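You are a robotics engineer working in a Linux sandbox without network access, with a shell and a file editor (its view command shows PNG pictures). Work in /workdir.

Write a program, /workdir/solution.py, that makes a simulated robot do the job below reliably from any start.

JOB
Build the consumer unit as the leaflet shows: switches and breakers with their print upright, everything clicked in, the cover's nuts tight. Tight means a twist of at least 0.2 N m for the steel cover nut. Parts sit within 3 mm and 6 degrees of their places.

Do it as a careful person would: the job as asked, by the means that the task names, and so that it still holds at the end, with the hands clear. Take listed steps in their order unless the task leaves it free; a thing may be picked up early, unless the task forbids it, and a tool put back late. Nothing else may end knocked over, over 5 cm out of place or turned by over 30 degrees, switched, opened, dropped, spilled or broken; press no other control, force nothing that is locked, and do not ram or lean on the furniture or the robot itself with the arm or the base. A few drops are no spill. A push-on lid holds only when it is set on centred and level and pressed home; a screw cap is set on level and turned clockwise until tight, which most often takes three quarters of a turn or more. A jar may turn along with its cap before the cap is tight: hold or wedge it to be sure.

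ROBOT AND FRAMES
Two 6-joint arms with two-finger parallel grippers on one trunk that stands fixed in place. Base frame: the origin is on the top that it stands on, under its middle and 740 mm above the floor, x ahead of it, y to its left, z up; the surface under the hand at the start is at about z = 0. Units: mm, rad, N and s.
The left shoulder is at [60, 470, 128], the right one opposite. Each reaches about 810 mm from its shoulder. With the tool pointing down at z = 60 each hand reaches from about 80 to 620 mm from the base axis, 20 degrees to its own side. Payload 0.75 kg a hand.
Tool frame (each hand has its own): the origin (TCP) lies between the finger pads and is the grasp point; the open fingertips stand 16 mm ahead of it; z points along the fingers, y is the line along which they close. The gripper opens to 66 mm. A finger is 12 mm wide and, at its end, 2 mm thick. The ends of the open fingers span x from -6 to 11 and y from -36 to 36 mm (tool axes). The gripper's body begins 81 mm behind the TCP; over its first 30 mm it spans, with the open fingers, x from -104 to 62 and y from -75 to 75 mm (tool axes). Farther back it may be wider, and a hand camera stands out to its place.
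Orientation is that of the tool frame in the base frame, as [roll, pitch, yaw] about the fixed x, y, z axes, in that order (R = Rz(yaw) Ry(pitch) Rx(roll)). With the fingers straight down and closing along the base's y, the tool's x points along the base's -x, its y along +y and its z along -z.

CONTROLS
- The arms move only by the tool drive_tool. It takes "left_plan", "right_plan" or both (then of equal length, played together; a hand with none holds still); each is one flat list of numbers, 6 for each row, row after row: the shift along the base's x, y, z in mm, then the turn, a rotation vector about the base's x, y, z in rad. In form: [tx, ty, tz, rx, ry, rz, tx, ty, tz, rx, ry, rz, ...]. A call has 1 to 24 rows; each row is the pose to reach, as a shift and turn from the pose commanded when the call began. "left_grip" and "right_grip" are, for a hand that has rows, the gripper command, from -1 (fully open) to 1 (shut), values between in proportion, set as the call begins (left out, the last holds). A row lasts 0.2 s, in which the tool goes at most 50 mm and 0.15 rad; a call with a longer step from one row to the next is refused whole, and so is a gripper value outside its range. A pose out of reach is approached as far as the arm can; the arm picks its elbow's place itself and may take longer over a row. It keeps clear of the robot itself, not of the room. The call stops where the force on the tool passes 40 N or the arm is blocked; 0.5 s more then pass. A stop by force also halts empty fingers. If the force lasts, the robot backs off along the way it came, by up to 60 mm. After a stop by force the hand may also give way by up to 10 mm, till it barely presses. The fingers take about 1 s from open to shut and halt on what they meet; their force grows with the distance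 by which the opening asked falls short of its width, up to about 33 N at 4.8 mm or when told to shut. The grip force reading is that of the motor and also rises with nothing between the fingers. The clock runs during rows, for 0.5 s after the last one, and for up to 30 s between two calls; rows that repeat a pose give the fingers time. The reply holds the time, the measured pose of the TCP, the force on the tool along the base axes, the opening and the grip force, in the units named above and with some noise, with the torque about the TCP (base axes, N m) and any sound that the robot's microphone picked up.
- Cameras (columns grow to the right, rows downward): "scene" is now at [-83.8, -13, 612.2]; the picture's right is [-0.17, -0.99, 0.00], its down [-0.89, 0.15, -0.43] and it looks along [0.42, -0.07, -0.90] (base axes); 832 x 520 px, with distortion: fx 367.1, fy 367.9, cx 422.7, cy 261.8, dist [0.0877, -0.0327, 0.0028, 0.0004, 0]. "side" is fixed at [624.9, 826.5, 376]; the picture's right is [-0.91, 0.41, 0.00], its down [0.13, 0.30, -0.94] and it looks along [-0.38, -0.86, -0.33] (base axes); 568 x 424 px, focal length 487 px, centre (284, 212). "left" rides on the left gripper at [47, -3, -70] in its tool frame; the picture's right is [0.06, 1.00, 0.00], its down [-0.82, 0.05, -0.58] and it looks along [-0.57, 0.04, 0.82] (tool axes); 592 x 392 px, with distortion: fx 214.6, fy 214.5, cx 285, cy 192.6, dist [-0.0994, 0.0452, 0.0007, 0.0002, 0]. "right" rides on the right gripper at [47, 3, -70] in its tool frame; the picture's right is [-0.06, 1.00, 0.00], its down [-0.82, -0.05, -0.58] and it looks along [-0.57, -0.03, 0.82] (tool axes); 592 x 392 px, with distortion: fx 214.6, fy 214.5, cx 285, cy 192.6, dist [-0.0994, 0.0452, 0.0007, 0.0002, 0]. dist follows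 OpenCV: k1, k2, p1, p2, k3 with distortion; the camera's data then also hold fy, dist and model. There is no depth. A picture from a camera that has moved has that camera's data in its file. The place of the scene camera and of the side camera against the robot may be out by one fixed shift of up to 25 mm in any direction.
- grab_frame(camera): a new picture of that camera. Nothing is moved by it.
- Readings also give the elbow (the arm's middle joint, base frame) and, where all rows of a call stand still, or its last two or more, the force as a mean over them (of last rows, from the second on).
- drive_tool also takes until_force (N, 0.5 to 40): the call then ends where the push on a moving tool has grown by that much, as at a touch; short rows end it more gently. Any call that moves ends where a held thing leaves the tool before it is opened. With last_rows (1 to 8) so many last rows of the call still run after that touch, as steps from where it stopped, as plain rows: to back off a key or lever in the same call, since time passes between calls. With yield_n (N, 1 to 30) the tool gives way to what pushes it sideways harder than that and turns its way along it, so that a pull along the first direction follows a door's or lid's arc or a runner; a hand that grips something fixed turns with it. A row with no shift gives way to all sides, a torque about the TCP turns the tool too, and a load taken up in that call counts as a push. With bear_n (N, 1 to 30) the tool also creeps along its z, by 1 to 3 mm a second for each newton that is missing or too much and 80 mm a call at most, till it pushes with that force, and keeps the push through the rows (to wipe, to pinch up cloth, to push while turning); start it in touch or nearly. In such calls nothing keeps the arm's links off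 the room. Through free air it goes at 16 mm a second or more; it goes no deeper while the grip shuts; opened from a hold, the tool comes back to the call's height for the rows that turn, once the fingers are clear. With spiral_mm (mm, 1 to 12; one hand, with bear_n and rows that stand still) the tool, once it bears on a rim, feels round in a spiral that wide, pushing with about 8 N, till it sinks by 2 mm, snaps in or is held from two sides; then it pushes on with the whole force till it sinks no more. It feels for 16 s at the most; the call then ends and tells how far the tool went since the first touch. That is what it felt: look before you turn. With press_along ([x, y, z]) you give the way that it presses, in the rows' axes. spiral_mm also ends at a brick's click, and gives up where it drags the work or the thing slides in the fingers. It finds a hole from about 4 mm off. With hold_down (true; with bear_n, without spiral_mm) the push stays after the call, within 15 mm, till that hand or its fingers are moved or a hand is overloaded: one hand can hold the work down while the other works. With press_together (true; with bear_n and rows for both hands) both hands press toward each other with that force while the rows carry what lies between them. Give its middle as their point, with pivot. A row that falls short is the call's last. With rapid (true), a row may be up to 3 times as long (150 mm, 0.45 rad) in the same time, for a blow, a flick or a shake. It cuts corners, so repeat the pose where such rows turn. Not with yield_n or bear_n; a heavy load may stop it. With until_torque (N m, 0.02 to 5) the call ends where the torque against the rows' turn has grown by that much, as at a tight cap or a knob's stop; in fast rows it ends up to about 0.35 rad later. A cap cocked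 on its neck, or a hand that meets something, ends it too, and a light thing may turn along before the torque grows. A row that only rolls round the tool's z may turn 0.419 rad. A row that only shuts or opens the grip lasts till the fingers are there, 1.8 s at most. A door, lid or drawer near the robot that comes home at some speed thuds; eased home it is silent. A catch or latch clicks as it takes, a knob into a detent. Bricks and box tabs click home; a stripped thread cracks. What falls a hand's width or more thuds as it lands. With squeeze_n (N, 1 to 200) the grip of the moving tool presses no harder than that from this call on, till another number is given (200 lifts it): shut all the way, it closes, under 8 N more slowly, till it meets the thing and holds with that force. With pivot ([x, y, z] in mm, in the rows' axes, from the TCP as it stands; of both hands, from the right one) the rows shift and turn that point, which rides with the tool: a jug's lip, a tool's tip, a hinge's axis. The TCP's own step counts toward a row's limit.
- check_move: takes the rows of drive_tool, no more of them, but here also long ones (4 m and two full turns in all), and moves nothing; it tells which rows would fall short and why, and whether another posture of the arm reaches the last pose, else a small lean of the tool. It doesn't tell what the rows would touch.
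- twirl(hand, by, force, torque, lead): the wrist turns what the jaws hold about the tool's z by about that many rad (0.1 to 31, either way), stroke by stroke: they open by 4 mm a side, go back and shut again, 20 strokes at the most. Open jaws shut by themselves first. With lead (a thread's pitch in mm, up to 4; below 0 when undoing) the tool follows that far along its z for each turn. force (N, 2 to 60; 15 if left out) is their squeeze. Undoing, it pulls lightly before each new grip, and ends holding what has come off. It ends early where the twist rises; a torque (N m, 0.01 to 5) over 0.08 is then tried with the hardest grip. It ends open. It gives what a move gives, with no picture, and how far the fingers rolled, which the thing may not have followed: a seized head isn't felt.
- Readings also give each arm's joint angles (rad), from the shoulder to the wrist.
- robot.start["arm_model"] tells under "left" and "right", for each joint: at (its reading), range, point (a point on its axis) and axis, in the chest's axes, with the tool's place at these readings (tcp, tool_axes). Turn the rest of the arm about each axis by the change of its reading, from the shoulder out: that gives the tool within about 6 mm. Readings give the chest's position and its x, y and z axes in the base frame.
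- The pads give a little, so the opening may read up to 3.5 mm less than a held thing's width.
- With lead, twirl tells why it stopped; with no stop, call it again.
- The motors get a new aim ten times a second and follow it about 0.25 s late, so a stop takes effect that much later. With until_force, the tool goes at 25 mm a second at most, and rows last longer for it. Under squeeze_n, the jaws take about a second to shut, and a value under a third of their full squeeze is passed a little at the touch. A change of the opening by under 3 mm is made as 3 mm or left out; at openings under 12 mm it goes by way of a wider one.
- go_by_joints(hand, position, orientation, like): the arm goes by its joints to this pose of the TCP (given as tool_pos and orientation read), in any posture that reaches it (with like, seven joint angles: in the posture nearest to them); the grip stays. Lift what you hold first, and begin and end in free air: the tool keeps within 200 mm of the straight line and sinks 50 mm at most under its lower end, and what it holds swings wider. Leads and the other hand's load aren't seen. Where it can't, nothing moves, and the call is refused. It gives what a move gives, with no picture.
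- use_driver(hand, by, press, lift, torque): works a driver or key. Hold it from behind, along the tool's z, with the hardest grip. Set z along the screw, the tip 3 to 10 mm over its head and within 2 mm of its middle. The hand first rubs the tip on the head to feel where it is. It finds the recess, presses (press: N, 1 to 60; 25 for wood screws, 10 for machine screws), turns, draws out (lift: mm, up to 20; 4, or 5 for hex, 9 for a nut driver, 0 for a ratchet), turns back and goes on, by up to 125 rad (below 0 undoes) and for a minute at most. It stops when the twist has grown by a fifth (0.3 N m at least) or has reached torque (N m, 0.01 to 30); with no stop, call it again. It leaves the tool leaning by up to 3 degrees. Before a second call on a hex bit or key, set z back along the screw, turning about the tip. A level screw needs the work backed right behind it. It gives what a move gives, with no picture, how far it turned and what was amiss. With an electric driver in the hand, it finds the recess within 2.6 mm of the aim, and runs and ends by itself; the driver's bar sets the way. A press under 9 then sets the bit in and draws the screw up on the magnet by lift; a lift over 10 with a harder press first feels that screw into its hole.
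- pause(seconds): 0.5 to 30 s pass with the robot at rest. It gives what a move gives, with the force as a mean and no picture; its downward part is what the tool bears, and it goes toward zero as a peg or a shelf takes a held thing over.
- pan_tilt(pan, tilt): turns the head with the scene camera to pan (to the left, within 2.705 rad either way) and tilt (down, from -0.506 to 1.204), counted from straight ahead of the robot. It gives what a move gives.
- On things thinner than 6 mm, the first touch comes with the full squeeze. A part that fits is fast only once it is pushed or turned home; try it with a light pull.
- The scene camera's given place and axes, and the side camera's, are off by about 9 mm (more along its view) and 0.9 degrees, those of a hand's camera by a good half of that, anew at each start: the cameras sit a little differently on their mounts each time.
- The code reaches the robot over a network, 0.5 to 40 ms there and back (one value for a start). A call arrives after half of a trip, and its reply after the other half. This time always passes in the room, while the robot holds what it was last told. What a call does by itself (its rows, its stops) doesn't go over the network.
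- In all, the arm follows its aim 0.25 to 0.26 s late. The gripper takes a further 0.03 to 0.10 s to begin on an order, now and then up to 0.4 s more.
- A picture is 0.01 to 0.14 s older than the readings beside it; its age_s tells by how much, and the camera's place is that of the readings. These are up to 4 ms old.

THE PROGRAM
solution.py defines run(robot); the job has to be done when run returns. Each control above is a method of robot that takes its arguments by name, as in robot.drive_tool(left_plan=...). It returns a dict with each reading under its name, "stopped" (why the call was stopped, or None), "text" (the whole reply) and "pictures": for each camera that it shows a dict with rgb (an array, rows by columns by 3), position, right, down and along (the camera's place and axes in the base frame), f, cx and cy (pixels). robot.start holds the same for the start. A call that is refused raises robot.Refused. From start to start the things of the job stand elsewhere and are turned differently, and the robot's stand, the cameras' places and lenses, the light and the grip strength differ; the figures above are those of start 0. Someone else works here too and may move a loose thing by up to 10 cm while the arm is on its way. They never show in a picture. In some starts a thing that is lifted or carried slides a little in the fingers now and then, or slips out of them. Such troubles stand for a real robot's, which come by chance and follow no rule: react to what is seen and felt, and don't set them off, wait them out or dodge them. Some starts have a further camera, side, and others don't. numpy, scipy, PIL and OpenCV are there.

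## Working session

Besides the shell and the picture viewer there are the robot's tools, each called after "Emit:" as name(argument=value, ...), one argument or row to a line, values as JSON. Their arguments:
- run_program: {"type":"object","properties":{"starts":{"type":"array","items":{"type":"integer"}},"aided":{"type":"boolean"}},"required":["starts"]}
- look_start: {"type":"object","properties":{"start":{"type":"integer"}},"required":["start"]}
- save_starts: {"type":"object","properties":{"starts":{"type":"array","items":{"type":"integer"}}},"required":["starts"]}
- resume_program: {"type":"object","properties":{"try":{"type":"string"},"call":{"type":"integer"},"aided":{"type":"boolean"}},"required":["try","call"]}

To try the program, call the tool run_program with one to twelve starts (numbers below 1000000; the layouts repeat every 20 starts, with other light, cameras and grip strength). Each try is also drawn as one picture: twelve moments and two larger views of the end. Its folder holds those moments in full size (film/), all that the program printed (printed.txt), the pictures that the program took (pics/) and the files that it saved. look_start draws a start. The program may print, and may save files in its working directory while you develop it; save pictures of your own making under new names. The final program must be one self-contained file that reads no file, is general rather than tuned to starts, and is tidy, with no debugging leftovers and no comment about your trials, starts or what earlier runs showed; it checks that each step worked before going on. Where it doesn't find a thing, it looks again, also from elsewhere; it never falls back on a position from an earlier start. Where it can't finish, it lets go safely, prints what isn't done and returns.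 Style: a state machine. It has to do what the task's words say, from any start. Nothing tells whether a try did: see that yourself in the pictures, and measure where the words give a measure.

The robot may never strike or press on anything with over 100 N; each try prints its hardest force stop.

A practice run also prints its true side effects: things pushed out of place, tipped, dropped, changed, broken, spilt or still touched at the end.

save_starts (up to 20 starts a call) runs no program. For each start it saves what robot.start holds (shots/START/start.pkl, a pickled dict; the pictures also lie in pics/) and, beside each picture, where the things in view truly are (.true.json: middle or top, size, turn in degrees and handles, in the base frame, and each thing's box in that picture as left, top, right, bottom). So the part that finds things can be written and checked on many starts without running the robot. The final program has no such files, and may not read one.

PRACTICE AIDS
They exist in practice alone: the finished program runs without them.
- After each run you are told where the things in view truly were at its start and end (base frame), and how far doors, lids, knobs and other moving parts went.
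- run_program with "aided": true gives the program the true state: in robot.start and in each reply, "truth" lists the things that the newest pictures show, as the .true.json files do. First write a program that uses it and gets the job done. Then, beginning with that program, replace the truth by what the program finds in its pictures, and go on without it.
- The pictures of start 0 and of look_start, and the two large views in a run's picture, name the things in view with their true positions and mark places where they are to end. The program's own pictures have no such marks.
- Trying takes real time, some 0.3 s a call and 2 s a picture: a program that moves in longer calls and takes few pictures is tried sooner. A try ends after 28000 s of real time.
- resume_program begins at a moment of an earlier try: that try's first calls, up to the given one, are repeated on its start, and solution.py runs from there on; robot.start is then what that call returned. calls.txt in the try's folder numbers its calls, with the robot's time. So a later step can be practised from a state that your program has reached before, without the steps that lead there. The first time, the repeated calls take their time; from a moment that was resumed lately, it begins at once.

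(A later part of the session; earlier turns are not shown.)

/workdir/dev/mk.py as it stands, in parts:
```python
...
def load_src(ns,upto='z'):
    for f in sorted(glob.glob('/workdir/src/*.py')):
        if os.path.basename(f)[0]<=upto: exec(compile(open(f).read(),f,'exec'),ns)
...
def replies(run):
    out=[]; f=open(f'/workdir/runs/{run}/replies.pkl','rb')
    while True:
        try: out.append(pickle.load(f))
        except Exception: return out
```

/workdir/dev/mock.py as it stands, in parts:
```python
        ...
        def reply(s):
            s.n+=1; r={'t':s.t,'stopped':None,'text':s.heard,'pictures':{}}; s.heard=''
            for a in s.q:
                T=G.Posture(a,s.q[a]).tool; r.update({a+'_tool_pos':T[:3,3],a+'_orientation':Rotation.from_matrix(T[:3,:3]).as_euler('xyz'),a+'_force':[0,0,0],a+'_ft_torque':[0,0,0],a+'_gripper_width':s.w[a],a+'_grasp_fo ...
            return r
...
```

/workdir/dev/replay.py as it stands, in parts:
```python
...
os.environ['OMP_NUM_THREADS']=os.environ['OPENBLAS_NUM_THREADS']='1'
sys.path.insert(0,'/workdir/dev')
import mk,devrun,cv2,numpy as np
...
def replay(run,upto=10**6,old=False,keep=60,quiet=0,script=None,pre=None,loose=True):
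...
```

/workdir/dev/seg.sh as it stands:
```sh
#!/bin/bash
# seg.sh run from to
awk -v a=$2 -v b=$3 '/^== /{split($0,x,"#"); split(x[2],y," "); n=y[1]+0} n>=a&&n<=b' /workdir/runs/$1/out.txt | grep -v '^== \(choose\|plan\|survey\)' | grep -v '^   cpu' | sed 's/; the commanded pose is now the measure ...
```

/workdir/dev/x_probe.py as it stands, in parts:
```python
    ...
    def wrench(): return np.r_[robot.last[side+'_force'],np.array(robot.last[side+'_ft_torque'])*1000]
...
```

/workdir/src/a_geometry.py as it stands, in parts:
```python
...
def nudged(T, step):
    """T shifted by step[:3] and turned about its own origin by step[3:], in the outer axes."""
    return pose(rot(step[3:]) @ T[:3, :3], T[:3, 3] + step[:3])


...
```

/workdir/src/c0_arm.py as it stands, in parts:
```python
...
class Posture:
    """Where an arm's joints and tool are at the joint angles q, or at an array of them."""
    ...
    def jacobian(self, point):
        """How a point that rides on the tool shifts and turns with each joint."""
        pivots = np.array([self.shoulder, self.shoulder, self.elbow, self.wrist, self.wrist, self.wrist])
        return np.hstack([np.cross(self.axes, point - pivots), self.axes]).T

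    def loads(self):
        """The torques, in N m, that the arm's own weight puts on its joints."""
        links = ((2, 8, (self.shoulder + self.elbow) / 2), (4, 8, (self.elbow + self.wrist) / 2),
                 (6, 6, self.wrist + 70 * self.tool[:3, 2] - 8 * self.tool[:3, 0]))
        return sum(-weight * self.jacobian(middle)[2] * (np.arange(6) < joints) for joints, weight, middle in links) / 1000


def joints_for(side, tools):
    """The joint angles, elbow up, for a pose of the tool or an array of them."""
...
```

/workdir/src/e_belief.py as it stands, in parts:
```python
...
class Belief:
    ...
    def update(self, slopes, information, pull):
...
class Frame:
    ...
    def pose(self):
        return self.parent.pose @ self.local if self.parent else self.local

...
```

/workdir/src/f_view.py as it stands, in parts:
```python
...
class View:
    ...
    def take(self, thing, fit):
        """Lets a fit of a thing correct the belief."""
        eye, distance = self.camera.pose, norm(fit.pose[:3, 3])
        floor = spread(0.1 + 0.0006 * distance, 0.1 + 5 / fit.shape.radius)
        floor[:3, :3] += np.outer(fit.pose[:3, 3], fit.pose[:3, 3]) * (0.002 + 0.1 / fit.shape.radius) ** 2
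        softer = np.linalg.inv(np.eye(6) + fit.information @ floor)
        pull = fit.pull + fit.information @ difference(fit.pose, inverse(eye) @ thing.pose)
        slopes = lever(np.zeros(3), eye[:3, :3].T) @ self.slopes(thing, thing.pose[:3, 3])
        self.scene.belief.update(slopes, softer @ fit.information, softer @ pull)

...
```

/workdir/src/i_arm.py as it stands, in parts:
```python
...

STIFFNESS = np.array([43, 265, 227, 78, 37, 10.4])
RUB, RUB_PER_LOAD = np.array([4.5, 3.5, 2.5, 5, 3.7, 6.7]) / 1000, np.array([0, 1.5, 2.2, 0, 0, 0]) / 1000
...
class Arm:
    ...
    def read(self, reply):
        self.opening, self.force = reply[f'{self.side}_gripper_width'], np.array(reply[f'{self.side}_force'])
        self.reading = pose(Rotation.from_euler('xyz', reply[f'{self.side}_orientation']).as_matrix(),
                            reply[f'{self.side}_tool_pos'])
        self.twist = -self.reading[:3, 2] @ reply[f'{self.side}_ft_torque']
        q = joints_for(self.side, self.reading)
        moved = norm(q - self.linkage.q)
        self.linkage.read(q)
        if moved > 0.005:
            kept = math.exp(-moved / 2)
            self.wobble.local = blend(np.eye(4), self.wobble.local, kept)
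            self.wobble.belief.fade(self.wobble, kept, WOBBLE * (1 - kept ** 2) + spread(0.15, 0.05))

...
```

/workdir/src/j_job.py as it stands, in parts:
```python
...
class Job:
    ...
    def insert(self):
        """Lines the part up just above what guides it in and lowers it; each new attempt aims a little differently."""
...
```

```bash
cd /workdir; export OMP_NUM_THREADS=1 OPENBLAS_NUM_THREADS=1; cat src/c0_arm.py | sed -n 1,75p; cat > tmp/s1.py <<'E'
import sys; sys.path.insert(0,'/workdir/dev')
from replay import *
def pre(ns):
    Arm=ns['Arm']; old=Arm.send; rd=Arm.read
    def read(self,reply):
        rd(self,reply); self.wrench=np.r_[np.array(reply[f'{self.side}_force'])/1000,reply[f'{self.side}_ft_torque']]
    Arm.read=read
    def send(self,*a,**k):
        r=old(self,*a,**k)
        J=self.linkage.posture.jacobian(self.reading[:3,3])
        e=[]
        for g in (0,1):
            aims=self.linkage.q+self.lag.at(self.linkage.loads,0)-g*(self.wrench@J)/ns['STIFFNESS']
            e.append(ns['difference'](ns['Posture'](self.side,aims).tool,self.commanded))
        LOG.append((ns['ROBOT'].n,self.side,bool(r),self.adrift,*e,self.force)); return r
    Arm.send=send
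for run in sys.argv[1:]:
    LOG=[]
    ns=replay(run,old=True,keep=1,quiet=10**6,pre=pre)
    for g in (4,5):
        E=np.array([l[g] for l in LOG if not l[3]]); print(run,g,'rms',np.sqrt((E**2).mean(0))*[1,1,1,57,57,57])
    for l in LOG:
        if l[3]: print(l[0],l[1][0],'STOP' if l[2] else '',(l[5]*[1,1,1,57,57,57]).round(0).astype(int),end=';')
    print()
E
timeout 550 python3 tmp/s1.py 021_start37 021_start36 021_start52 021_start31
```

```text
# ---------------------------------------------------------------- the arms' kinematics

SHOULDERS = {'left': np.array([60.0, 470.0, 128.3]), 'right': np.array([60.0, -470.0, 128.3])}
UPPER_ARM, FOREARM, HAND = np.array([60.0, 0.0, 300.0]), 300.0, 199.7
TOOL_AXES = np.array([[0.0, 0, 1], [0, 1, 0], [-1, 0, 0]])
# The joint angles used here: inside the joints' ranges, and away from a straight elbow or wrist.
LOWEST = np.array([-2.0, -1.6, 0.52, -2.9, 0.3, -2.92])
HIGHEST = np.array([2.0, 1.15, 2.95, 2.9, 2.1, 2.92])


def turns(angles, axis):
    """Rotation matrices about the x, y or z axis for an array of angles."""
    R = np.zeros(np.shape(angles) + (3, 3))
    i, j = (axis + 1) % 3, (axis + 2) % 3
    R[..., axis, axis], R[..., i, i], R[..., j, i] = 1, np.cos(angles), np.sin(angles)
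    R[..., j, j], R[..., i, j] = R[..., i, i], -R[..., j, i]
    return R


class Posture:
    """Where an arm's joints and tool are at the joint angles q, or at an array of them."""

    def __init__(self, side, q):
        q = np.moveaxis(np.asarray(q, float), -1, 0)
        upper = turns(q[0], 2) @ turns(q[1], 1)
        fore = upper @ turns(q[2] - pi / 2, 1)
        hand = fore @ turns(q[3], 0) @ turns(q[4], 1)
        self.shoulder = SHOULDERS[side] + 0 * upper[..., 0]
        self.elbow = self.shoulder + upper @ UPPER_ARM
        self.wrist = self.elbow + fore[..., 0] * FOREARM
        self.upper_arm, self.forearm = upper, fore
        self.axes = [UP, upper[..., 1], upper[..., 1], fore[..., 0], hand[..., 1], hand[..., 0]]
        self.tool = np.zeros(q.shape[1:] + (4, 4))
        self.tool[..., :3, :3] = hand @ turns(q[5], 0) @ TOOL_AXES
        self.tool[..., :3, 3], self.tool[..., 3, 3] = self.wrist + hand[..., 0] * HAND, 1

    def jacobian(self, point):
        """How a point that rides on the tool shifts and turns with each joint."""
        pivots = np.array([self.shoulder, self.shoulder, self.elbow, self.wrist, self.wrist, self.wrist])
        return np.hstack([np.cross(self.axes, point - pivots), self.axes]).T

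    def loads(self):
        """The torques, in N m, that the arm's own weight puts on its joints."""
        links = ((2, 8, (self.shoulder + self.elbow) / 2), (4, 8, (self.elbow + self.wrist) / 2),
                 (6, 6, self.wrist + 70 * self.tool[:3, 2] - 8 * self.tool[:3, 0]))
        return sum(-weight * self.jacobian(middle)[2] * (np.arange(6) < joints) for joints, weight, middle in links) / 1000


def joints_for(side, tools):
    """The joint angles, elbow up, for a pose of the tool or an array of them."""
    wrist = tools[..., :3, 3] - HAND * tools[..., :3, 2] - SHOULDERS[side]
    reach, upper = norm(wrist, axis=-1), norm(UPPER_ARM)
    waist = np.arctan2(wrist[..., 1], wrist[..., 0])
    rise = np.arcsin(wrist[..., 2] / reach) + np.arccos(np.clip(
        (upper ** 2 + reach ** 2 - FOREARM ** 2) / (2 * upper * reach), -1, 1))
    pitch = np.arccos(np.clip((reach ** 2 - upper ** 2 - FOREARM ** 2) / (2 * upper * FOREARM), -1, 1)) - rise
    shoulder = math.atan2(UPPER_ARM[2], UPPER_ARM[0]) - rise
    rest = turns(-pitch, 1) @ turns(-waist, 2) @ tools[..., :3, :3] @ TOOL_AXES.T
    return np.stack([waist, shoulder, pitch - shoulder + pi / 2, np.arctan2(rest[..., 1, 0], -rest[..., 2, 0]),
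                     np.arccos(np.clip(rest[..., 0, 0], -1, 1)), np.arctan2(rest[..., 0, 1], rest[..., 0, 2])], -1)


def leeway(q):
    """How far joint angles are from the ends of their ranges, and the hand from the forearm; below zero outside."""
    folded = HIGHEST[4] + 0.45 * np.minimum(np.cos(q[..., 5]), 0) - q[..., 4]
    return np.minimum(np.minimum(q - LOWEST, HIGHEST - q).min(-1), folded)


def pointing(facing, lean=0.0):
    """A tool that points down, its camera looking along a heading, its fingers leaning that way."""
    return rot_z(facing) @ rot_y(-lean) @ np.diag([-1.0, 1.0, -1.0])
021_start37 4 rms [ 3.5  3.9 13.1  1.4  1.1  0.3]
021_start37 5 rms [9.6 6.6 8.0 2.3 1.8 1.3]
87 l STOP [11 -1 22 -2 -2  1];88 l  [ 9  1 12 -1 -2  1];89 l  [-7 -8  2  0  0 -1];91 l  [-32  -9  -1   3   2  -5];92 l  [-11  -2   6   1   1  -2];93 l  [-13  -4   7   1   1  -2];94 l  [-13  -5   8   1   1  -2];95 l  [-15  -8   8   1   0  -3];96 l  [-8  1  4  1  1 -2];97 l  [ 1 -4  9 -1 -1  0];98 l  [-12  -6   8   1   0  -2];100 l  [ 5 -3  8 -1 -1  1];102 l  [-32  -3  -9   4   3  -4];103 l  [15  6 17 -1 -2  2];104 l  [25  2 27 -3 -4  3];105 l  [12 -4 27 -3 -3  1];106 l  [30  8 31 -3 -5  3];107 l  [40  9 37 -5 -6  4];109 l  [30  1 36 -5 -5  3];110 l  [25 -5 39 -5 -6  3];111 l  [ 4  0 19 -1 -1  0];112 l  [-9 -1  8  1  1 -2];113 l  [-17  -7   8   1   1  -3];114 l  [-14  -5   8   1   1  -2];116 l  [34  1 40 -5 -6  4];117 l  [-19   1  -2   3   2  -3];118 l  [-38 -11  -3   3   3  -5];119 l  [14  3 11 -1 -2  1];120 l  [10  0 12 -1 -2  1];121 l  [26  3 28 -3 -4  3];122 l  [21 -4 33 -4 -5  3];123 l  [28  3 30 -4 -5  3];125 l  [11  4  7  0 -1  1];126 l  [ 0 -5  5  0 -1  0];
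021_start36 4 rms [ 3.7  4.1 12.8  1.3  1.2  0.3]
021_start36 5 rms [6.1 6.1 6.7 2.1 1.4 0.8]
117 l STOP [-1  5 11  0  0  0];118 l  [-12   4   3   2   2  -1];119 l  [ 6  0 16 -1 -1  0];120 l  [-2 -1  9  0  0  0];
021_start52 4 rms [ 4.0  4.0 16.6  1.7  1.4  0.4]
021_start52 5 rms [9.8 6.8 8.7 2.3 1.6 1.3]
140 r STOP [25  0 33  4 -3 -3];141 r  [ 4  4 22  2 -1 -1];142 r  [-12   7   8   1   0   1];144 r  [-14  20  28   4  -2   0];145 r  [ 5 19 45  7 -4 -3];146 r  [ 8 19 48  7 -5 -3];147 r  [ 8 18 45  7 -5 -3];148 r  [ 3 21 47  7 -5 -3];149 r  [11 15 44  7 -5 -3];151 r  [ 2 15 35  5 -3 -2];152 r  [14 14 48  7 -5 -4];153 r  [ 9 16 44  7 -4 -3];154 r  [ 4 18 41  6 -4 -3];155 r  [13 13 45  7 -4 -3];156 r  [ 1 18 39  6 -4 -2];158 r  [21 10 46  7 -5 -5];159 r  [-2 15 32  5 -3 -1];160 r  [-5 20 36  6 -3 -1];161 r  [ 7 16 42  6 -4 -3];162 r  [ 8 14 41  6 -4 -3];163 r  [10 11 37  5 -4 -3];164 r  [-6 21 39  6 -3 -2];165 r  [-11  18  27   3  -2   0];167 r  [20  6 39  6 -4 -3];169 r  [-2 21 46  6 -4 -2];170 r  [-40  18   6  -1   1   4];171 r  [-52  21  -4  -2   2   5];172 r  [-52  23   2  -2   1   5];173 r  [-58  24  -3  -2   2   6];174 r  [-60  24  -4  -3   2   6];176 r  [-5 25 43  7 -4 -2];177 r  [ 9 17 45  7 -4 -3];178 r  [12 15 47  7 -4 -4];179 r  [-4 23 47  7 -4 -2];180 r  [-4 26 50  8 -4 -2];181 r  [ 2 22 47  8 -4 -3];182 r  [-5 16 28  4 -3 -1];183 r  [-68  28  -4  -2   2   6];185 r  [-19  11  13   0   0   2];186 r  [-13   8  15   0  -1   2];187 r  [-32  11  -4  -3   2   4];293 l STOP [  2 -13  25  -4  -3  -1];
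021_start31 4 rms [1.7 1.5 6.0 0.6 0.5 0.3]
021_start31 5 rms [5.1 5.7 5.2 1.8 1.5 0.4]
95 r STOP [-2  2  7  1  0  0];96 r  [ 2 -2  7  0 -1 -1];183 r STOP [ 0  2 11  1 -1  2];184 r  [ 2  4 13  1 -2 -1];185 r  [ 4  4 13  2 -2  0];186 r  [-1  1  7  0  0  1];
```

```bash
cd /workdir; export OMP_NUM_THREADS=1 OPENBLAS_NUM_THREADS=1; cat > tmp/s2.py <<'E'
import sys; sys.path.insert(0,'/workdir/dev')
import mk,numpy as np
from scipy.spatial.transform import Rotation
ns={}; mk.load_src(ns); globals().update({k:v for k,v in ns.items() if not k.startswith('__')})
np.set_printoptions(suppress=True,precision=1,linewidth=200)
def rd(r,s): return pose(Rotation.from_euler('xyz',r[s+'_orientation']).as_matrix(),r[s+'_tool_pos'])
for run in sys.argv[1:]:
  R=mk.replies(run)
  for s in ('left','right'):
    cmd=None; rows=[]; n=0; bad=False
    for name,a,r in R[1:]:
        if 'refused' in r: continue
        n+=1
        if name=='go_by_joints' and a['hand']==s:
            cmd=pose(Rotation.from_euler('xyz',a['orientation']).as_matrix(),a['position']); bad=False
        elif name=='drive_tool' and s+'_plan' in a:
            cmd=nudged(cmd,np.array(a[s+'_plan'][-6:]))
            if r['stopped']: cmd=rd(r,s); bad=True
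        else: continue
        T=rd(r,s); q=joints_for(s,T); P=Posture(s,q); J=P.jacobian(T[:3,3])
        tau=np.r_[np.array(r[s+'_force'])/1000,r[s+'_ft_torque']]@J
        rows.append((n,bad,bool(r['stopped']),joints_for(s,cmd)-q,P.loads(),tau,J,name,r[s+'_force']))
    G=[x for x in rows if not x[1]]
    if len(G)<15: continue
    Y=np.array([x[3] for x in G]); L=np.array([x[4] for x in G]); TA=np.array([x[5] for x in G]); C=[]
    for j in range(6):
        A=np.c_[np.ones(len(G)),-L[:,j]/STIFFNESS[j],-TA[:,j]/STIFFNESS[j]]; c=np.linalg.solve(A.T@A+np.diag([1e-6,1e-6,1e-8]),A.T@Y[:,j]); C.append(c)
        print('%d: %.1f %.2f %.2f res %.1f/%.1f'%(j,c[0]*1000,c[1],c[2],(Y[:,j]-A@c).std()*1000,Y[:,j].std()*1000),end=' | ')
    print(run,s,len(G)); C=np.array(C)
    for x in [x for x in rows if x[1]][:14]:
        e=C[:,0]-C[:,1]*x[4]/STIFFNESS-C[:,2]*x[5]/STIFFNESS-x[3]
        print(' ',x[0],'STOP' if x[2] else '',(e*1000).round(),(x[6]@e)[:3].round(),x[8])
E
timeout 550 python3 tmp/s2.py 021_start37 021_start52 021_start31
```

```text
0: -0.7 0.00 0.09 res 3.3/3.5 | 1: -6.3 0.42 1.10 res 7.8/15.9 | 2: 38.8 3.53 0.77 res 7.2/12.8 | 3: -1.0 1.01 1.03 res 4.1/7.4 | 4: -0.4 -0.48 0.13 res 9.7/11.1 | 5: 0.3 0.31 0.35 res 4.6/5.3 | 021_start37 left 46
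  87 STOP [  0. -20. -11.  -3.  -1.   1.] [ 3. -3. 18.] [-2.5, 1.8, 0.2]
  88  [ -1.  -6. -10.   8.  -2.  -3.] [ 3. -1.  7.] [-2.2, 1.5, -0.1]
  89  [ -1.  13. -24.   4.  14.  -3.] [ 1. -1. -1.] [0.4, 1.3, 0.2]
  91  [ -3.  10. -25.   9.  26.  -4.] [-2. -0.  0.] [12.1, -10.2, 0.5]
  92  [ -1.   4. -29.  10.  21.  -7.] [ 1. -1.  6.] [6.8, -6.8, -1.0]
  93  [ -1.   3. -29.  10.  22.  -6.] [ 1. -1.  7.] [7.0, -6.6, -1.2]
  94  [ -1.   3. -31.   8.  22.  -7.] [ 1. -1.  7.] [6.3, -5.7, -1.2]
  95  [ -2.   5. -32.   8.  23.  -5.] [ 1. -2.  7.] [6.0, -4.8, -0.6]
  96  [ -0.   4. -22.  11.  18.  -5.] [1. 0. 4.] [5.8, -6.3, 0.3]
  97  [  0.  -1. -13.   3.   4.   1.] [ 2. -1.  5.] [-1.0, 1.9, -0.1]
  98  [ -1.  -4. -13.   6.   8.  -3.] [ 1. -1.  7.] [4.5, -3.5, 0.5]
  100  [  0.   8. -29.   8.   9.  -6.] [ 3. -1.  4.] [-1.8, 2.2, -0.4]
  102  [-2.  8. -0. 10. 17.  1.] [-3.  2. -7.] [13.3, -12.3, 0.3]
  103  [  2. -17.  -1.   3.  -2.   2.] [ 3. -0. 12.] [-2.6, 1.1, -0.6]
0: -1.1 0.00 0.07 res 3.7/3.8 | 1: -5.9 0.33 0.98 res 9.7/14.4 | 2: 22.2 2.66 0.58 res 6.3/9.9 | 3: -0.6 0.78 0.70 res 3.1/3.9 | 4: 1.4 -0.75 0.03 res 7.2/7.4 | 5: -0.3 0.39 0.51 res 3.3/4.5 | 021_start37 right 80
0: 0.7 0.00 0.11 res 3.6/3.8 | 1: -5.1 0.61 1.10 res 9.1/17.4 | 2: -10.2 -0.34 0.78 res 5.9/11.7 | 3: -1.5 2.54 0.75 res 3.8/5.4 | 4: -2.3 0.37 0.04 res 6.1/6.3 | 5: 1.8 -10.93 0.47 res 4.5/6.0 | 021_start52 left 133
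  293 STOP [ -1. -30. -13.  -1.  -4.   2.] [ 3. -4. 20.] [-1.3, 3.3, -3.0]
0: 2.1 0.00 0.04 res 3.7/3.8 | 1: -8.1 0.36 1.06 res 9.5/25.3 | 2: 25.3 2.62 0.86 res 6.5/18.7 | 3: -1.3 1.74 1.13 res 6.1/12.8 | 4: 0.3 -0.36 0.15 res 10.7/14.0 | 5: 0.1 1.17 0.55 res 5.3/7.0 | 021_start52 right 31
  140 STOP [  1. -22. -21.   7.  -6.   2.] [ 3.  5. 23.] [-7.3, -8.0, -0.7]
  141  [  2. -17. -10.   8.  -2.   2.] [ 1.  3. 15.] [-0.3, -0.5, -3.4]
  142  [ 2. -1. -4. 12. -5. -1.] [-1.  3.  4.] [4.3, 4.5, -4.9]
  144  [-40. -15. -14.   5.  21.  -1.] [ 20. -14.  15.] [-4.5, -18.4, 4.0]
  145  [-38. -24. -27.   0.  10.  16.] [ 23. -11.  26.] [-12.2, -27.1, 0.7]
  146  [-38. -29. -19.   1.  -0.   8.] [ 23. -12.  27.] [-12.3, -27.4, 0.3]
  147  [-38. -27. -17.   0.   0.   7.] [ 23. -12.  25.] [-12.2, -27.0, 1.0]
  148  [-37. -29. -18.   1.  -1.   9.] [ 23. -12.  27.] [-12.0, -27.5, 0.4]
  149  [-38. -28. -16.  -1.  -0.   8.] [ 23. -12.  25.] [-11.6, -25.2, 0.8]
  151  [-37. -19. -19.  -5.   6.  12.] [ 23. -13.  20.] [-6.2, -18.2, 1.5]
  152  [-37. -30. -18.   3.  -6.   8.] [ 24. -11.  29.] [-12.0, -25.2, -1.3]
  153  [-37. -27. -17.   2.  -5.   8.] [ 23. -11.  26.] [-11.3, -24.8, -0.1]
  154  [-37. -25. -15.   1.  -4.   7.] [ 23. -11.  23.] [-10.2, -23.9, 0.6]
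  155  [-37. -29. -17.   0.  -4.   6.] [ 24. -11.  27.] [-10.3, -22.4, -0.9]
0: 0.7 0.00 0.09 res 2.8/2.9 | 1: -10.8 0.31 0.61 res 8.1/9.3 | 2: 8.8 1.38 0.26 res 8.7/9.1 | 3: -0.5 -3.36 0.12 res 2.0/2.3 | 4: 0.7 -0.49 0.06 res 6.3/6.8 | 5: -2.3 -0.28 0.69 res 4.7/8.0 | 021_start31 left 71
0: 0.3 0.00 0.34 res 3.1/3.8 | 1: 0.3 0.77 1.17 res 5.9/9.5 | 2: 2.2 0.79 0.64 res 4.2/6.0 | 3: -0.1 0.76 0.22 res 2.7/2.8 | 4: 0.2 0.32 0.04 res 4.2/4.4 | 5: -0.2 2.27 0.68 res 4.7/6.6 | 021_start31 right 159
  95 STOP [  3. -11.  -6.  -0.   0.   1.] [0. 2. 6.] [2.0, 0.8, 0.9]
  96  [ -2. -11.  -6.  -1.   0.   2.] [2. 0. 6.] [0.9, 1.7, 1.1]
  183 STOP [  1. -16.  -6.   0.   1. -21.] [1. 2. 9.] [1.1, 1.6, 0.0]
  184  [  2. -18.  -8.  -3.  -1.  -3.] [ 2.  2. 10.] [-0.2, -1.8, -0.9]
  185  [  1. -17. -10.   1.   3. -15.] [ 2.  2. 10.] [-2.1, -1.8, -0.7]
  186  [  3.  -4.  -8.   0.   5. -14.] [0. 2. 4.] [0.5, 0.9, -4.4]
```

```bash
cd /workdir; dev/seg.sh 021_start52 120 230 170 | head -70
```

```text
 -> seat right grip z [-0.7 0.0 -0.7] w 44.8 tilt 44 at [413.9 95.3 98.1] tight 18.1 q [51.0 45.0 55.0 35.0 47.0 -55.0]
== seat #125 t206 trip switch
 track #128 trip swi m0.98 c0.99 n304 [-0.0 -0.2 0.1|-0.0 0.2 -0.2] err[-3.3 -0.5 0.9] tilt 1/1
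 track #128 base m0.95 c1.00 n61 [-0.8 0.9 0.4|0.3 0.2 -0.1] err[-3.5 -1.7 3.8] tilt 0/0
== insert #129 t218 trip switch
 track #130 trip swi m0.98 c0.98 n278 [0.1 0.0 -0.0|0.0 -0.0 0.1] err[-4.2 -1.3 -0.0] tilt 0/0
 track #130 base m0.97 c0.92 n140 [0.3 0.1 0.2|-0.2 -0.1 -0.1] err[-3.3 -1.7 3.8] tilt 0/0
 align [5.1 -2.7 -0.5|0.2 -0.3 0.2] -> [1.1 0.7 -0.6|-0.1 -0.2 -0.4] 2 nudges
 track #133 trip swi m0.97 c0.98 n279 [-0.1 0.1 0.0|0.1 0.1 -0.1] err[-3.7 -1.2 -0.2] tilt 0/0
 track #133 base m0.97 c0.93 n143 [0.3 0.2 0.2|0.0 -0.2 0.0] err[-3.2 -1.7 3.8] tilt 0/0
 align [0.8 0.6 -0.6|-0.1 0.1 -0.5] -> [0.8 0.6 -0.6|-0.1 0.1 -0.5] 0 nudges
 lower [1.0 0.2 3.3|-0.1 -0.1 -0.1] read [1.0 0.6 4.8]
 track #136 trip swi m0.96 c0.98 n260 [-1.8 -0.1 0.2|-0.1 1.7 0.2] err[-4.2 -1.4 0.2] tilt 2/2
 track #136 base m0.97 c0.92 n168 [-0.3 -0.0 0.0|-0.0 0.0 -0.0] err[-3.2 -1.5 3.8] tilt 0/0
 is_in True [-1.0 0.1 0.9|-0.2 1.5 0.1] TRUE in base [-45.0 1.2 20.0] tilt 2 yaw -91.0 base [417.0, 63.0, 52.0] -91.0
== press #136 t224 trip switch
 bear 20 read [1.9 3.4 15.4] |16| moved [-0.4 -2.3 -1.1] 
 bear 33 read [7.0 9.3 28.9] |31| moved [0.2 -4.5 -1.5] 
 bear 38 read [7.6 6.8 34.4] |36| moved [-0.1 -10.2 -5.9] 
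 !! #140 drive_tool stopped in row 3 (right hand): the force on the tool passed its limit at 41 N (the readings are from after the stop) []
 bear 38 read [-7.3 -8.0 -0.7] |11| moved [2.3 -10.4 -2.6] stopped in row 3 (right hand): the force on the tool passed its limit at 41 N (the readings are from after the 
 bear 2 read [-0.3 -0.5 -3.4] |3| moved [-0.3 -0.5 0.7] 
== lift #141 t230 trip switch
== insert #142 t232 trip switch
 LOST #143 trip swi m0.60 c0.92 n154 [0.0 0.0 0.0|0.0 0.0 0.0] err[-4.8 -10.7 -15.9] tilt 3/33
 LOST #143 trip swi m0.40 c0.84 n114 [0.0 0.0 0.0|0.0 0.0 0.0] err[-4.8 -10.7 -15.9] tilt 3/33
 track #143 base m0.90 c0.98 n117 [-0.1 -0.2 0.1|-0.2 0.0 -0.1] err[-3.1 -1.5 3.8] tilt 0/0
 align [29.6 2.5 9.7|-2.0 -2.0 3.4] -> [16.8 22.8 10.8|1.2 -0.4 -1.2] 6 nudges
 LOST #150 trip swi m0.69 c0.95 n163 [0.0 0.0 0.0|0.0 0.0 0.0] err[-4.3 -8.2 -13.9] tilt 1/27
 LOST #150 trip swi m0.44 c0.91 n93 [0.0 0.0 0.0|0.0 0.0 0.0] err[-4.3 -8.2 -13.9] tilt 1/27
 track #150 base m0.89 c0.94 n135 [-4.7 0.7 0.3|0.0 0.0 -0.4] err[-2.6 -6.1 3.8] tilt 0/0
 align [21.3 22.0 10.5|1.2 -0.4 -0.8] -> [15.4 23.2 9.9|1.6 0.2 -1.6] 6 nudges
 LOST #157 trip swi m0.65 c0.95 n149 [0.0 0.0 0.0|0.0 0.0 0.0] err[-3.7 -11.7 -14.8] tilt 2/28
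 LOST #157 trip swi m0.48 c0.92 n113 [0.0 0.0 0.0|0.0 0.0 0.0] err[-3.7 -11.7 -14.8] tilt 2/28
 track #157 base m0.90 c0.94 n137 [-6.3 0.1 -0.3|-0.0 -0.2 -0.9] err[-2.3 -5.5 3.8] tilt 0/0
 align [21.5 22.7 10.2|1.6 0.4 -0.7] -> [14.4 23.5 9.9|1.6 -0.1 -1.5] 6 nudges
 lower [14.1 24.2 22.8|1.5 -0.5 -1.4] read [-2.3 -13.1 0.5]
 LOST #166 trip swi m0.44 c0.94 n94 [0.0 0.0 0.0|0.0 0.0 0.0] err[-3.8 -10.8 -14.4] tilt 2/27
 LOST #166 trip swi m0.44 c0.92 n104 [0.0 0.0 0.0|0.0 0.0 0.0] err[-3.8 -10.8 -14.4] tilt 2/27
 track #166 base m0.92 c0.96 n145 [-8.1 -0.1 -0.1|-0.1 -0.1 -0.8] err[-2.1 -4.2 3.8] tilt 0/0
 is_in False [20.9 23.3 20.5|1.6 -0.3 -0.6] TRUE in base [-31.3 23.4 54.0] tilt 27 yaw -93.0 base [418.0, 82.0, 52.0] -93.0
== lift #166 t257 trip switch
== insert #167 t259 trip switch
 LOST #168 trip swi m0.62 c0.94 n166 [0.0 0.0 0.0|0.0 0.0 0.0] err[-3.7 -11.4 -14.3] tilt 3/28
 LOST #168 trip swi m0.62 c0.96 n158 [0.0 0.0 0.0|0.0 0.0 0.0] err[-3.7 -11.4 -14.3] tilt 3/28
 track #168 base m0.97 c0.97 n150 [-0.0 0.1 0.0|-0.0 -0.0 -0.0] err[-1.9 -4.1 3.8] tilt 0/0
 align [20.2 31.0 29.4|3.0 0.4 -0.6] -> [18.2 31.1 10.3|1.5 -0.1 -2.2] 6 nudges
 LOST #175 trip swi m0.59 c0.94 n152 [0.0 0.0 0.0|0.0 0.0 0.0] err[-3.6 -11.1 -14.4] tilt 1/27
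 LOST #175 trip swi m0.44 c0.92 n104 [0.0 0.0 0.0|0.0 0.0 0.0] err[-3.6 -11.1 -14.4] tilt 1/27
 track #175 base m0.94 c0.96 n166 [-2.6 -0.1 0.1|-0.0 0.0 -0.3] err[-1.5 -5.8 3.8] tilt 0/0
 align [20.7 31.1 10.2|1.5 -0.1 -1.9] -> [20.6 31.3 9.9|1.6 -0.3 -2.1] 6 nudges
 lower [18.9 34.0 25.3|1.7 -0.2 -2.2] read [12.4 -1.6 8.8]
 LOST #184 trip swi m0.66 c0.97 n164 [0.0 0.0 0.0|0.0 0.0 0.0] err[-3.4 -11.6 -13.9] tilt 2/27
 track #184 trip swi m0.93 c0.97 n248 [-24.0 0.3 17.9|0.6 26.5 0.5] err[-3.3 -4.1 0.0] tilt 26/27
 track #184 base m0.96 c0.95 n273 [-2.1 -0.0 0.1|0.0 0.2 -0.3] err[-2.3 -7.1 3.8] tilt 0/0
== lift #184 t279 trip switch
Setback: the trip switch does not go into its seat
== recover #185 t281 trip switch
 shut 44.5
 track #188 base m0.97 c0.94 n421 [-4.1 -0.7 0.2|-0.0 -0.0 -0.8] err[-3.1 -3.6 3.9] tilt 0/0
 -> set_down right grip z [-0.3 0.0 -1.0] w 44.8 tilt 16 at [124.8 -125.7 62.0] tight 27.3 q [85.0 0.0 125.0 -14.0 43.0 47.0]
== set_down #188 t286 trip switch
 track #191 trip swi m0.98 c0.98 n295 [-0.2 0.1 -0.1|0.0 0.1 -0.3] err[-4.4 -1.2 -1.9] tilt 1/0
 align [-0.4 1.7 -0.5|0.2 -0.1 -0.5] -> [-0.4 1.7 -0.5|0.2 -0.1 -0.5] 0 nudges
 lower [-0.0 -0.4 0.6|-0.1 -0.1 -0.1] read [0.3 0.7 4.1]
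 track #197 trip swi m0.98 c0.97 n288 [-0.1 0.5 -2.5|0.5 -0.7 0.1] err[-3.7 -0.3 -0.0] tilt 0/0
 -> pick left grip z [0.3 0.0 -1.0] w 44.8 tilt 15 at [131.4 -116.9 68.3] tight 29.7 q [-79.0 47.0 49.0 -12.0 75.0 55.0]
== pick #197 t302 trip switch
 track #200 trip swi m0.91 c0.70 n343 [-0.6 1.9 -2.2|0.3 0.8 0.2] err[-3.7 -1.2 -0.1] tilt 0/0
 track #203 trip swi m0.92 c0.69 n382 [-0.1 0.2 -0.2|0.1 0.0 0.0] err[-3.7 -1.2 -0.1] tilt 0/0
```

```bash
cd /workdir; for f in runs/021_start{35,36,37,38,39,44,50,52}/out.txt; do echo $f | cut -c10-16; awk '/-> seat/{s=$3" tilt"; for(i=1;i<=NF;i++) if($i=="tilt") s=$3" tilt"$(i+1); sub(/.*q \[/,"q["); s=s" "$0} /^== press/{printf "\n %s %s: ", $5, s} /heard: snap/{printf "SNAP "} /^   bear [0-9][0-9]/{sub(/ stopped.*/," STOP"); printf "%s; ", $0}' $f | sed 's/  */ /g; s/\[ /[/g; s/\.0 / /g; s/bear //g; s/read //g; s/moved //g; s/|[0-9]*|//g'; echo; done
```

```text
start35

 grommet left tilt2 q[-58 42 62 1 75 -30.0]: SNAP 20 [4.3 -7.3 19.9]  [0.4 0.1 -1.8] ; 
 grommet right tilt4 q[44 16 106 -4 56 60.0]: SNAP 20 [4.7 3.1 16.0]  [0.2 -0.4 -1.8] ; 
 earth right tilt16 q[34 32 83 16 58 113.0]: 20 [5.2 3.1 18.3]  [-0.5 -0.3 -0.4] ; 30 [7.4 4.6 27.5]  [-0.3 -0.4 -0.1] ; SNAP 36 [10.5 7.7 29.8]  [0.3 0.4 -1.0] ; 
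 neutral right tilt15 q[44 45 57 12 67 128.0]: SNAP 20 [6.7 4.9 15.2]  [-1.2 -1.4 -6.3] ; 
start36

 busbar right tilt0 q[54 36 74 0 70 145.0]: 20 [3 4.6 19.7]  [0 0.1 -0.1] ; 
 earth right tilt2 q[44 41 63 -1 74 135.0]: 20 [5.3 4.7 17.5]  [-0.2 -0.7 -0.9] ; SNAP 30 [7.4 6.2 25.9]  [0.2 -0.3 -0.9] ; 
 neutral left tilt15 q[-46 50 49 -11 71 -131.0]: 20 [8.6 -9.3 18.5]  [-0.7 0.8 -1.1] ; 30 [9 -10.2 24.8]  [-0.2 0.3 -0.1] ; SNAP 39 [3.8 -5 2.7]  [0.7 -0.4 -1.1] STOP; 
start37

 busbar right tilt1 q[55 50 47 -1 81 -35.0]: 20 [7.2 8.9 18.1]  [-0.5 -1 -3.4] ; 
 earth left tilt31 q[-44 56 41 -24 61 -128.0]: 20 [9.4 -10.8 17.8]  [-0.1 0.3 -0.5] ; 30 [-1.1 -2.7 23.3]  [0 0 -0.1] ; 41 [-2.5 1.8 0.2]  [0.3 -0.3 0.7] STOP; 
 earth right tilt15 q[41 50 48 13 74 -53.0]: 20 [10.6 9.6 20.4]  [-0.7 -0.5 -0.7] ; SNAP 28 [1.4 1.7 22.1]  [-0.1 0 -1.2] ; 
 neutral left tilt15 q[-40 44 59 -12 67 -128.0]: SNAP 20 [7.3 -5.7 16.1]  [-0.4 0.7 -1.5] ; 
start38

 grommet left tilt2 q[-54 36 71 1 70 -22.0]: 20 [2.6 -3.7 19.1]  [-0.1 0.4 -1.0] ; SNAP 29 [-0.6 2.2 23.6]  [0.2 -0 -0.6] ; 
 grommet right tilt22 q[58 24 96 -24 67 -64.0]: SNAP 20 [-0.6 2.7 21.4]  [-0.2 -0.4 -1.5] ; 
 earth right tilt0 q[41 42 62 0 76 -46.0]: 20 [6.6 6.5 21.2]  [-0.1 -0.1 -0.1] ; SNAP 27 [4.6 3.3 28.0]  [-0.4 -0.2 -0.9] ; 
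 neutral right tilt15 q[45 54 42 11 74 135.0]: SNAP 20 [-1.5 -1.3 16.3]  [-0.3 -0.8 -1.3] ; 
start39

 main left tilt15 q[-48 39 57 -11 72 -136.0]: 20 [6.8 -7.3 17.7]  [-0.5 0.8 -0.7] ; SNAP 30 [4.2 -6.4 26.8]  [-0.3 0.6 -1.0] ; 
start44

 grommet left tilt1 q[-50 17 104 -1 59 86.0]: 20 [4.4 -4.8 17.3]  [-0.2 0.4 -2.6] ; SNAP 31 [4.4 -5.8 28.7]  [-0.2 0 -0.9] ; 
 grommet left tilt10 q[-66 47 53 6 72 144.0]: 20 [4.7 -9.7 20.9]  [-0.3 1.2 -0.2] ; 27 [1.8 -3.6 23.4]  [0.2 0.3 -0.1] ; SNAP 38 [-1.3 3 -1.3]  [-0.3 -0.8 -1.5] STOP; 
 main right tilt45 q[56 45 57 34 44 -51.0]: SNAP 20 [8.1 15 14.5]  [-0.3 -0.4 -1.5] ; 
start50

 grommet left tilt30 q[-60 24 100 35 60 71.0]: SNAP 20 [-0.6 -0.2 21.4]  [0.1 0.6 -1.2] ; 
 grommet left tilt22 q[-62 43 62 8 54 -20.0]: SNAP 20 [2.2 -3.5 13.7]  [0.5 0.7 -3.2] ; 
 main left tilt0 q[-43 31 71 -0 78 47.0]: 20 [2.1 -1.5 18.6]  [0.1 0.2 -0.3] ; SNAP 29 [0.6 -1.9 25.6]  [-0.9 -0.2 -1.1] ; 
 trip left tilt0 q[-46 36 62 -0 82 44.0]: 20 [-3.2 2.3 15.9]  [-0.1 0.2 -0.3] ; SNAP 32 [6.5 -6 29.7]  [0.1 -0.3 -0.9] ; 
start52

 main left tilt16 q[-48 38 60 11 94 43.0]: 20 [2.7 -2.1 20.7]  [-0.1 0.3 -0.7] ; SNAP 27 [-0.2 0.7 25.7]  [-0.6 -1.4 -1.4] ; 
 trip right tilt44 q[51 45 55 35 47 -55.0]: 20 [1.9 3.4 15.4]  [-0.4 -2.3 -1.1] ; 33 [7 9.3 28.9]  [0.2 -4.5 -1.5] ; 38 [7.6 6.8 34.4]  [-0.1 -10.2 -5.9] ; 38 [-7.3 -8 -0.7]  [2.3 -10.4 -2.6] STOP; 
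 trip left tilt15 q[-38 24 84 -14 64 60.0]: 20 [7.7 -6.8 17.4]  [-0.2 -0 -0.4] ; 31 [5.5 -6 24.4]  [-0.1 0.1 -0.1] ; SNAP 40 [8.9 -8.1 30.9]  [0.2 -0.5 -1.1] ; 
 yellow left tilt1 q[-46 35 64 0 82 47.0]: SNAP 20 [4.5 -5.1 18.7]  [0.3 0.2 -1.3] ; 
 yellow left tilt0 q[-48 37 61 0 82 46.0]: 20 [1.8 -2.6 18.3]  [-0.1 0 -0.5] ; 30 [4.5 -3.7 28.1]  [0.1 0.4 -0.1] ; SNAP 36 [9.9 -10.8 35.6]  [0.5 -0.1 -1.0] ; 
```

```bash
cd /workdir; dev/seg.sh 021_start39 95 215 150 | grep -v 'track #[0-9]* base' | head -80; grep -h "LOST" runs/021_start{35,36,37,38,44,50}/out.txt | cut -c1-120 | head -30
```

```text
 -> set_down left grip z [-1.0 0.0 -0.0] w 44 tilt 1 at [92.1 200.0 33.2] tight 17.0 q [-84.0 -3.0 134.0 1.0 48.0 126.0]
== set_down #100 t176 trip switch
 track #102 trip swi m0.95 c0.97 n200 [-0.5 -0.1 0.1|-0.0 0.3 0.2] err[1.8 -2.0 0.6] tilt 90/91
 align [-1.0 -0.3 0.9|0.4 0.3 0.2] -> [-1.0 -0.3 0.9|0.4 0.3 0.2] 0 nudges
 lower [1.8 0.1 0.9|0.4 0.1 0.1] read [-0.7 -0.4 13.9]
 track #107 trip swi m0.99 c0.99 n175 [-0.4 0.5 -0.2|0.6 0.0 -0.1] err[1.1 -2.3 -0.4] tilt 90/90
 -> pick left grip z [-0.7 0.0 -0.7] w 44.8 tilt 45 at [143.8 220.1 30.7] tight 14.0 q [-40.0 -3.0 152.0 -70.0 48.0 138.0]
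== pick #107 t190 trip switch
 LOST #109 trip swi m0.70 c0.59 n200 [0.0 0.0 0.0|0.0 0.0 0.0] err[1.1 -2.3 -0.4] tilt 90/90
== inspect #109 t197 trip switch
 adopt #112 trip switch m0.72 c0.79 n174 [129.4 196.2 17.6] err[0.4 -1.8 -0.4] tilt 90/90
 -> pick left grip z [-0.7 0.0 -0.7] w 44.8 tilt 45 at [143.0 220.7 30.6] tight 13.8 q [-40.0 -3.0 152.0 -71.0 47.0 138.0]
== pick #112 t203 trip switch
 LOST #114 trip swi m0.71 c0.60 n214 [0.0 0.0 0.0|0.0 0.0 0.0] err[0.4 -1.8 -0.4] tilt 90/90
== inspect #114 t209 trip switch
 adopt #116 trip switch m0.82 c0.84 n202 [129.9 195.0 17.6] err[0.9 -3.0 -0.4] tilt 90/90
 -> pick left grip z [-0.7 0.0 -0.7] w 44.8 tilt 45 at [143.5 219.4 30.7] tight 14.0 q [-40.0 -3.0 152.0 -71.0 47.0 138.0]
== pick #116 t216 trip switch
 LOST #118 trip swi m0.69 c0.59 n198 [0.0 0.0 0.0|0.0 0.0 0.0] err[0.9 -3.0 -0.4] tilt 90/90
== inspect #118 t223 trip switch
 NOT FOUND again #120 trip switch 20 [129.9 195.0 17.6] err[0.9 -3.0 -0.4] tilt 90/90
 NOT FOUND again #120 trip switch 130 [129.9 195.0 17.6] err[0.9 -3.0 -0.4] tilt 90/90
== search #120 t228 
 adopt #123 main switch m0.90 c0.95 n72 [129.2 195.9 17.7] err[-286.8 180.9 -47.3] tilt 90/0
== inspect #123 t236 main switch
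 flipped main switch m0.73 2787 -> trip switch m0.85 3251
 adopt #125 trip switch m0.85 c0.83 n207 [129.8 194.9 17.7] err[0.8 -3.1 -0.3] tilt 90/90
 -> pick left grip z [-0.7 0.0 -0.7] w 44.8 tilt 45 at [143.4 219.3 30.7] tight 14.0 q [-40.0 -3.0 152.0 -71.0 47.0 138.0]
== pick #125 t243 trip switch
 LOST #127 trip swi m0.69 c0.60 n198 [0.0 0.0 0.0|0.0 0.0 0.0] err[0.8 -3.1 -0.3] tilt 90/90
== inspect #127 t249 trip switch
 adopt #129 trip switch m0.74 c0.79 n174 [129.0 196.3 17.6] err[-0.0 -1.7 -0.4] tilt 90/90
 -> pick left grip z [-0.7 0.0 -0.7] w 44.8 tilt 45 at [142.6 220.7 30.6] tight 13.8 q [-40.0 -3.0 152.0 -71.0 47.0 138.0]
== pick #129 t254 trip switch
 LOST #131 trip swi m0.73 c0.60 n224 [0.0 0.0 0.0|0.0 0.0 0.0] err[-0.0 -1.7 -0.4] tilt 90/90
== inspect #131 t259 trip switch
 adopt #133 trip switch m0.72 c0.67 n181 [129.2 195.4 17.6] err[0.2 -2.6 -0.4] tilt 90/90
 -> pick left grip z [-0.7 0.0 -0.7] w 44.8 tilt 45 at [142.9 219.8 30.6] tight 13.9 q [-40.0 -2.0 152.0 -71.0 48.0 138.0]
== pick #133 t264 trip switch
 LOST #135 trip swi m0.68 c0.59 n199 [0.0 0.0 0.0|0.0 0.0 0.0] err[0.2 -2.6 -0.4] tilt 90/90
== inspect #135 t268 trip switch
 NOT FOUND again #137 trip switch 20 [129.2 195.4 17.6] err[0.2 -2.6 -0.4] tilt 90/90
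 NOT FOUND again #137 trip switch 130 [129.2 195.4 17.6] err[0.2 -2.6 -0.4] tilt 90/90
== search #137 t274 
 adopt #144 green breaker m0.86 c0.93 n127 [129.9 195.3 9.4] err[-237.1 -78.7 -36.6] tilt 90/0
== inspect #177 t351 blanking module
 adopt #179 blanking module m0.90 c0.99 n108 [379.8 -271.4 17.6] err[2.8 0.6 -0.4] tilt 90/90
 LOST #179 nut m0.68 c0.62 n10 [0.0 0.0 0.0|0.0 0.0 0.0] 
 NOT FOUND again #179 nut 130 [309.3 -301.2 14.5] 
 -> pick left grip z [-0.7 0.0 -0.7] w 44.8 tilt 45 at [142.9 219.8 30.6] tight 13.9 q [-40.0 -2.0 152.0 -71.0 48.0 138.0]
== inspect #179 t354 blue breaker
 adopt #182 blue breaker m0.98 c0.92 n188 [368.0 173.6 46.0] err[1.0 -0.4 -0.0] tilt 0/0
 track #182 yellow b m0.97 c0.92 n186 [0.7 0.2 -0.2|0.2 0.6 -0.1] err[0.7 0.7 0.0] tilt 0/0
 track #182 green br m0.97 c0.95 n175 [0.8 -0.7 0.2|-0.2 -0.2 0.2] err[0.5 0.7 0.1] tilt 0/0
 track #182 yellow b m0.96 c0.92 n155 [0.2 -0.1 -0.0|-0.2 0.2 0.1] err[2.2 0.4 0.1] tilt 0/0
 -> pick left grip z [-0.7 0.0 -0.7] w 44.8 tilt 45 at [142.9 219.8 30.6] tight 13.9 q [-40.0 -2.0 152.0 -71.0 48.0 138.0]
== inspect #182 t362 yellow breaker
 adopt #184 yellow breaker m0.98 c0.92 n192 [368.1 224.8 46.0] err[1.1 0.8 -0.0] tilt 0/0
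 track #184 blue bre m0.98 c0.91 n158 [0.1 -0.1 -0.1|-0.1 0.2 0.0] err[1.2 0.5 -0.0] tilt 0/0
 track #184 blue bre m0.96 c0.95 n159 [0.5 0.1 0.2|0.0 0.0 0.1] err[0.4 1.1 0.1] tilt 0/0
 track #184 green br m0.98 c0.93 n195 [-0.6 0.4 -0.2|0.1 0.1 -0.2] err[0.7 1.0 0.1] tilt 0/0
 track #184 yellow b m0.93 c0.90 n94 [0.1 0.1 0.3|0.1 0.2 -0.1] err[2.1 0.3 0.2] tilt 0/0
 -> pick left grip z [-0.7 0.0 -0.7] w 44.8 tilt 45 at [142.9 219.8 30.6] tight 13.9 q [-40.0 -2.0 152.0 -71.0 48.0 138.0]
== inspect #184 t364 blue breaker
 adopt #186 blue breaker m0.98 c0.88 n191 [367.2 325.0 46.0] err[0.2 1.0 -0.0] tilt 0/0
 track #186 yellow b m0.94 c0.90 n101 [0.5 -0.4 0.2|-0.1 0.3 -0.1] err[1.0 0.8 0.0] tilt 0/0
 track #186 green br m0.97 c0.90 n156 [-0.2 -0.0 -0.2|0.0 0.1 -0.1] err[0.8 0.9 0.0] tilt 0/0
 -> pick left grip z [-0.7 0.0 -0.7] w 44.8 tilt 45 at [142.9 219.8 30.6] tight 13.9 q [-40.0 -2.0 152.0 -71.0 48.0 138.0]
== inspect #186 t366 green breaker
 adopt #188 green breaker m0.95 c0.94 n214 [493.8 180.1 46.0] err[1.8 1.1 0.0] tilt 0/0
 track #188 blue bre m0.93 c0.92 n281 [0.0 0.5 -0.7|0.4 0.1 0.2] err[1.1 0.5 -0.0] tilt 0/0
 -> pick left grip z [-0.7 0.0 -0.7] w 44.8 tilt 45 at [142.9 219.8 30.6] tight 13.9 q [-40.0 -2.0 152.0 -71.0 48.0 138.0]
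== inspect #188 t369 green breaker
 adopt #190 green breaker m0.97 c0.90 n190 [368.0 274.7 46.0] err[1.0 0.7 0.0] tilt 0/0
 track #190 blue bre m0.98 c0.87 n103 [0.4 0.3 0.2|-0.0 0.2 0.0] err[1.2 0.4 0.0] tilt 0/0
 track #190 yellow b m0.95 c0.92 n153 [-0.2 -0.2 -0.2|-0.1 0.0 -0.0] err[1.0 0.6 0.0] tilt 0/0
 track #190 blue bre m0.98 c0.92 n194 [-0.2 0.1 -0.1|0.1 0.2 0.2] err[0.4 1.3 -0.1] tilt 0/0
 -> pick left grip z [-0.7 0.0 -0.7] w 44.8 tilt 45 at [142.9 219.8 30.6] tight 13.9 q [-40.0 -2.0 152.0 -71.0 48.0 138.0]
== inspect #190 t372 yellow breaker
 adopt #192 yellow breaker m0.98 c0.87 n199 [368.1 124.4 46.0] err[2.1 0.4 -0.0] tilt 0/0
   LOST  #45 neutral  m0.80 c0.59 n93 [0.0 0.0 0.0|0.0 0.0 0.0] err[-3.7 -3.3  0.9] tilt 93/90
   LOST  #187 neutral  m0.86 c0.57 n108 [0.0 0.0 0.0|0.0 0.0 0.0] err[0.9 0.2 1.6] tilt 44/44
   LOST  #187 neutral  m0.86 c0.57 n108 [0.0 0.0 0.0|0.0 0.0 0.0] err[0.9 0.2 1.6] tilt 44/44
   LOST  #58 grommet m0.68 c0.82 n60 [0.0 0.0 0.0|0.0 0.0 0.0] err[-5.7  4.0  1.8] tilt 125/50
   LOST  #54 grommet m0.68 c0.93 n56 [0.0 0.0 0.0|0.0 0.0 0.0] err[ 3.0 -0.0  0.4] tilt 89/90
   LOST  #54 grommet m0.68 c0.92 n56 [0.0 0.0 0.0|0.0 0.0 0.0] err[ 3.0 -0.0  0.4] tilt 89/90
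   LOST  #62 grommet m0.68 c0.92 n60 [0.0 0.0 0.0|0.0 0.0 0.0] err[ 5.4 -0.3 -0.5] tilt 0/180
   LOST  #29 grommet m0.70 c0.95 n56 [0.0 0.0 0.0|0.0 0.0 0.0] err[ 8.4  0.2 -2.0] tilt 0/1
   LOST  #29 grommet m0.70 c0.95 n56 [0.0 0.0 0.0|0.0 0.0 0.0] err[ 8.4  0.2 -2.0] tilt 0/1
```

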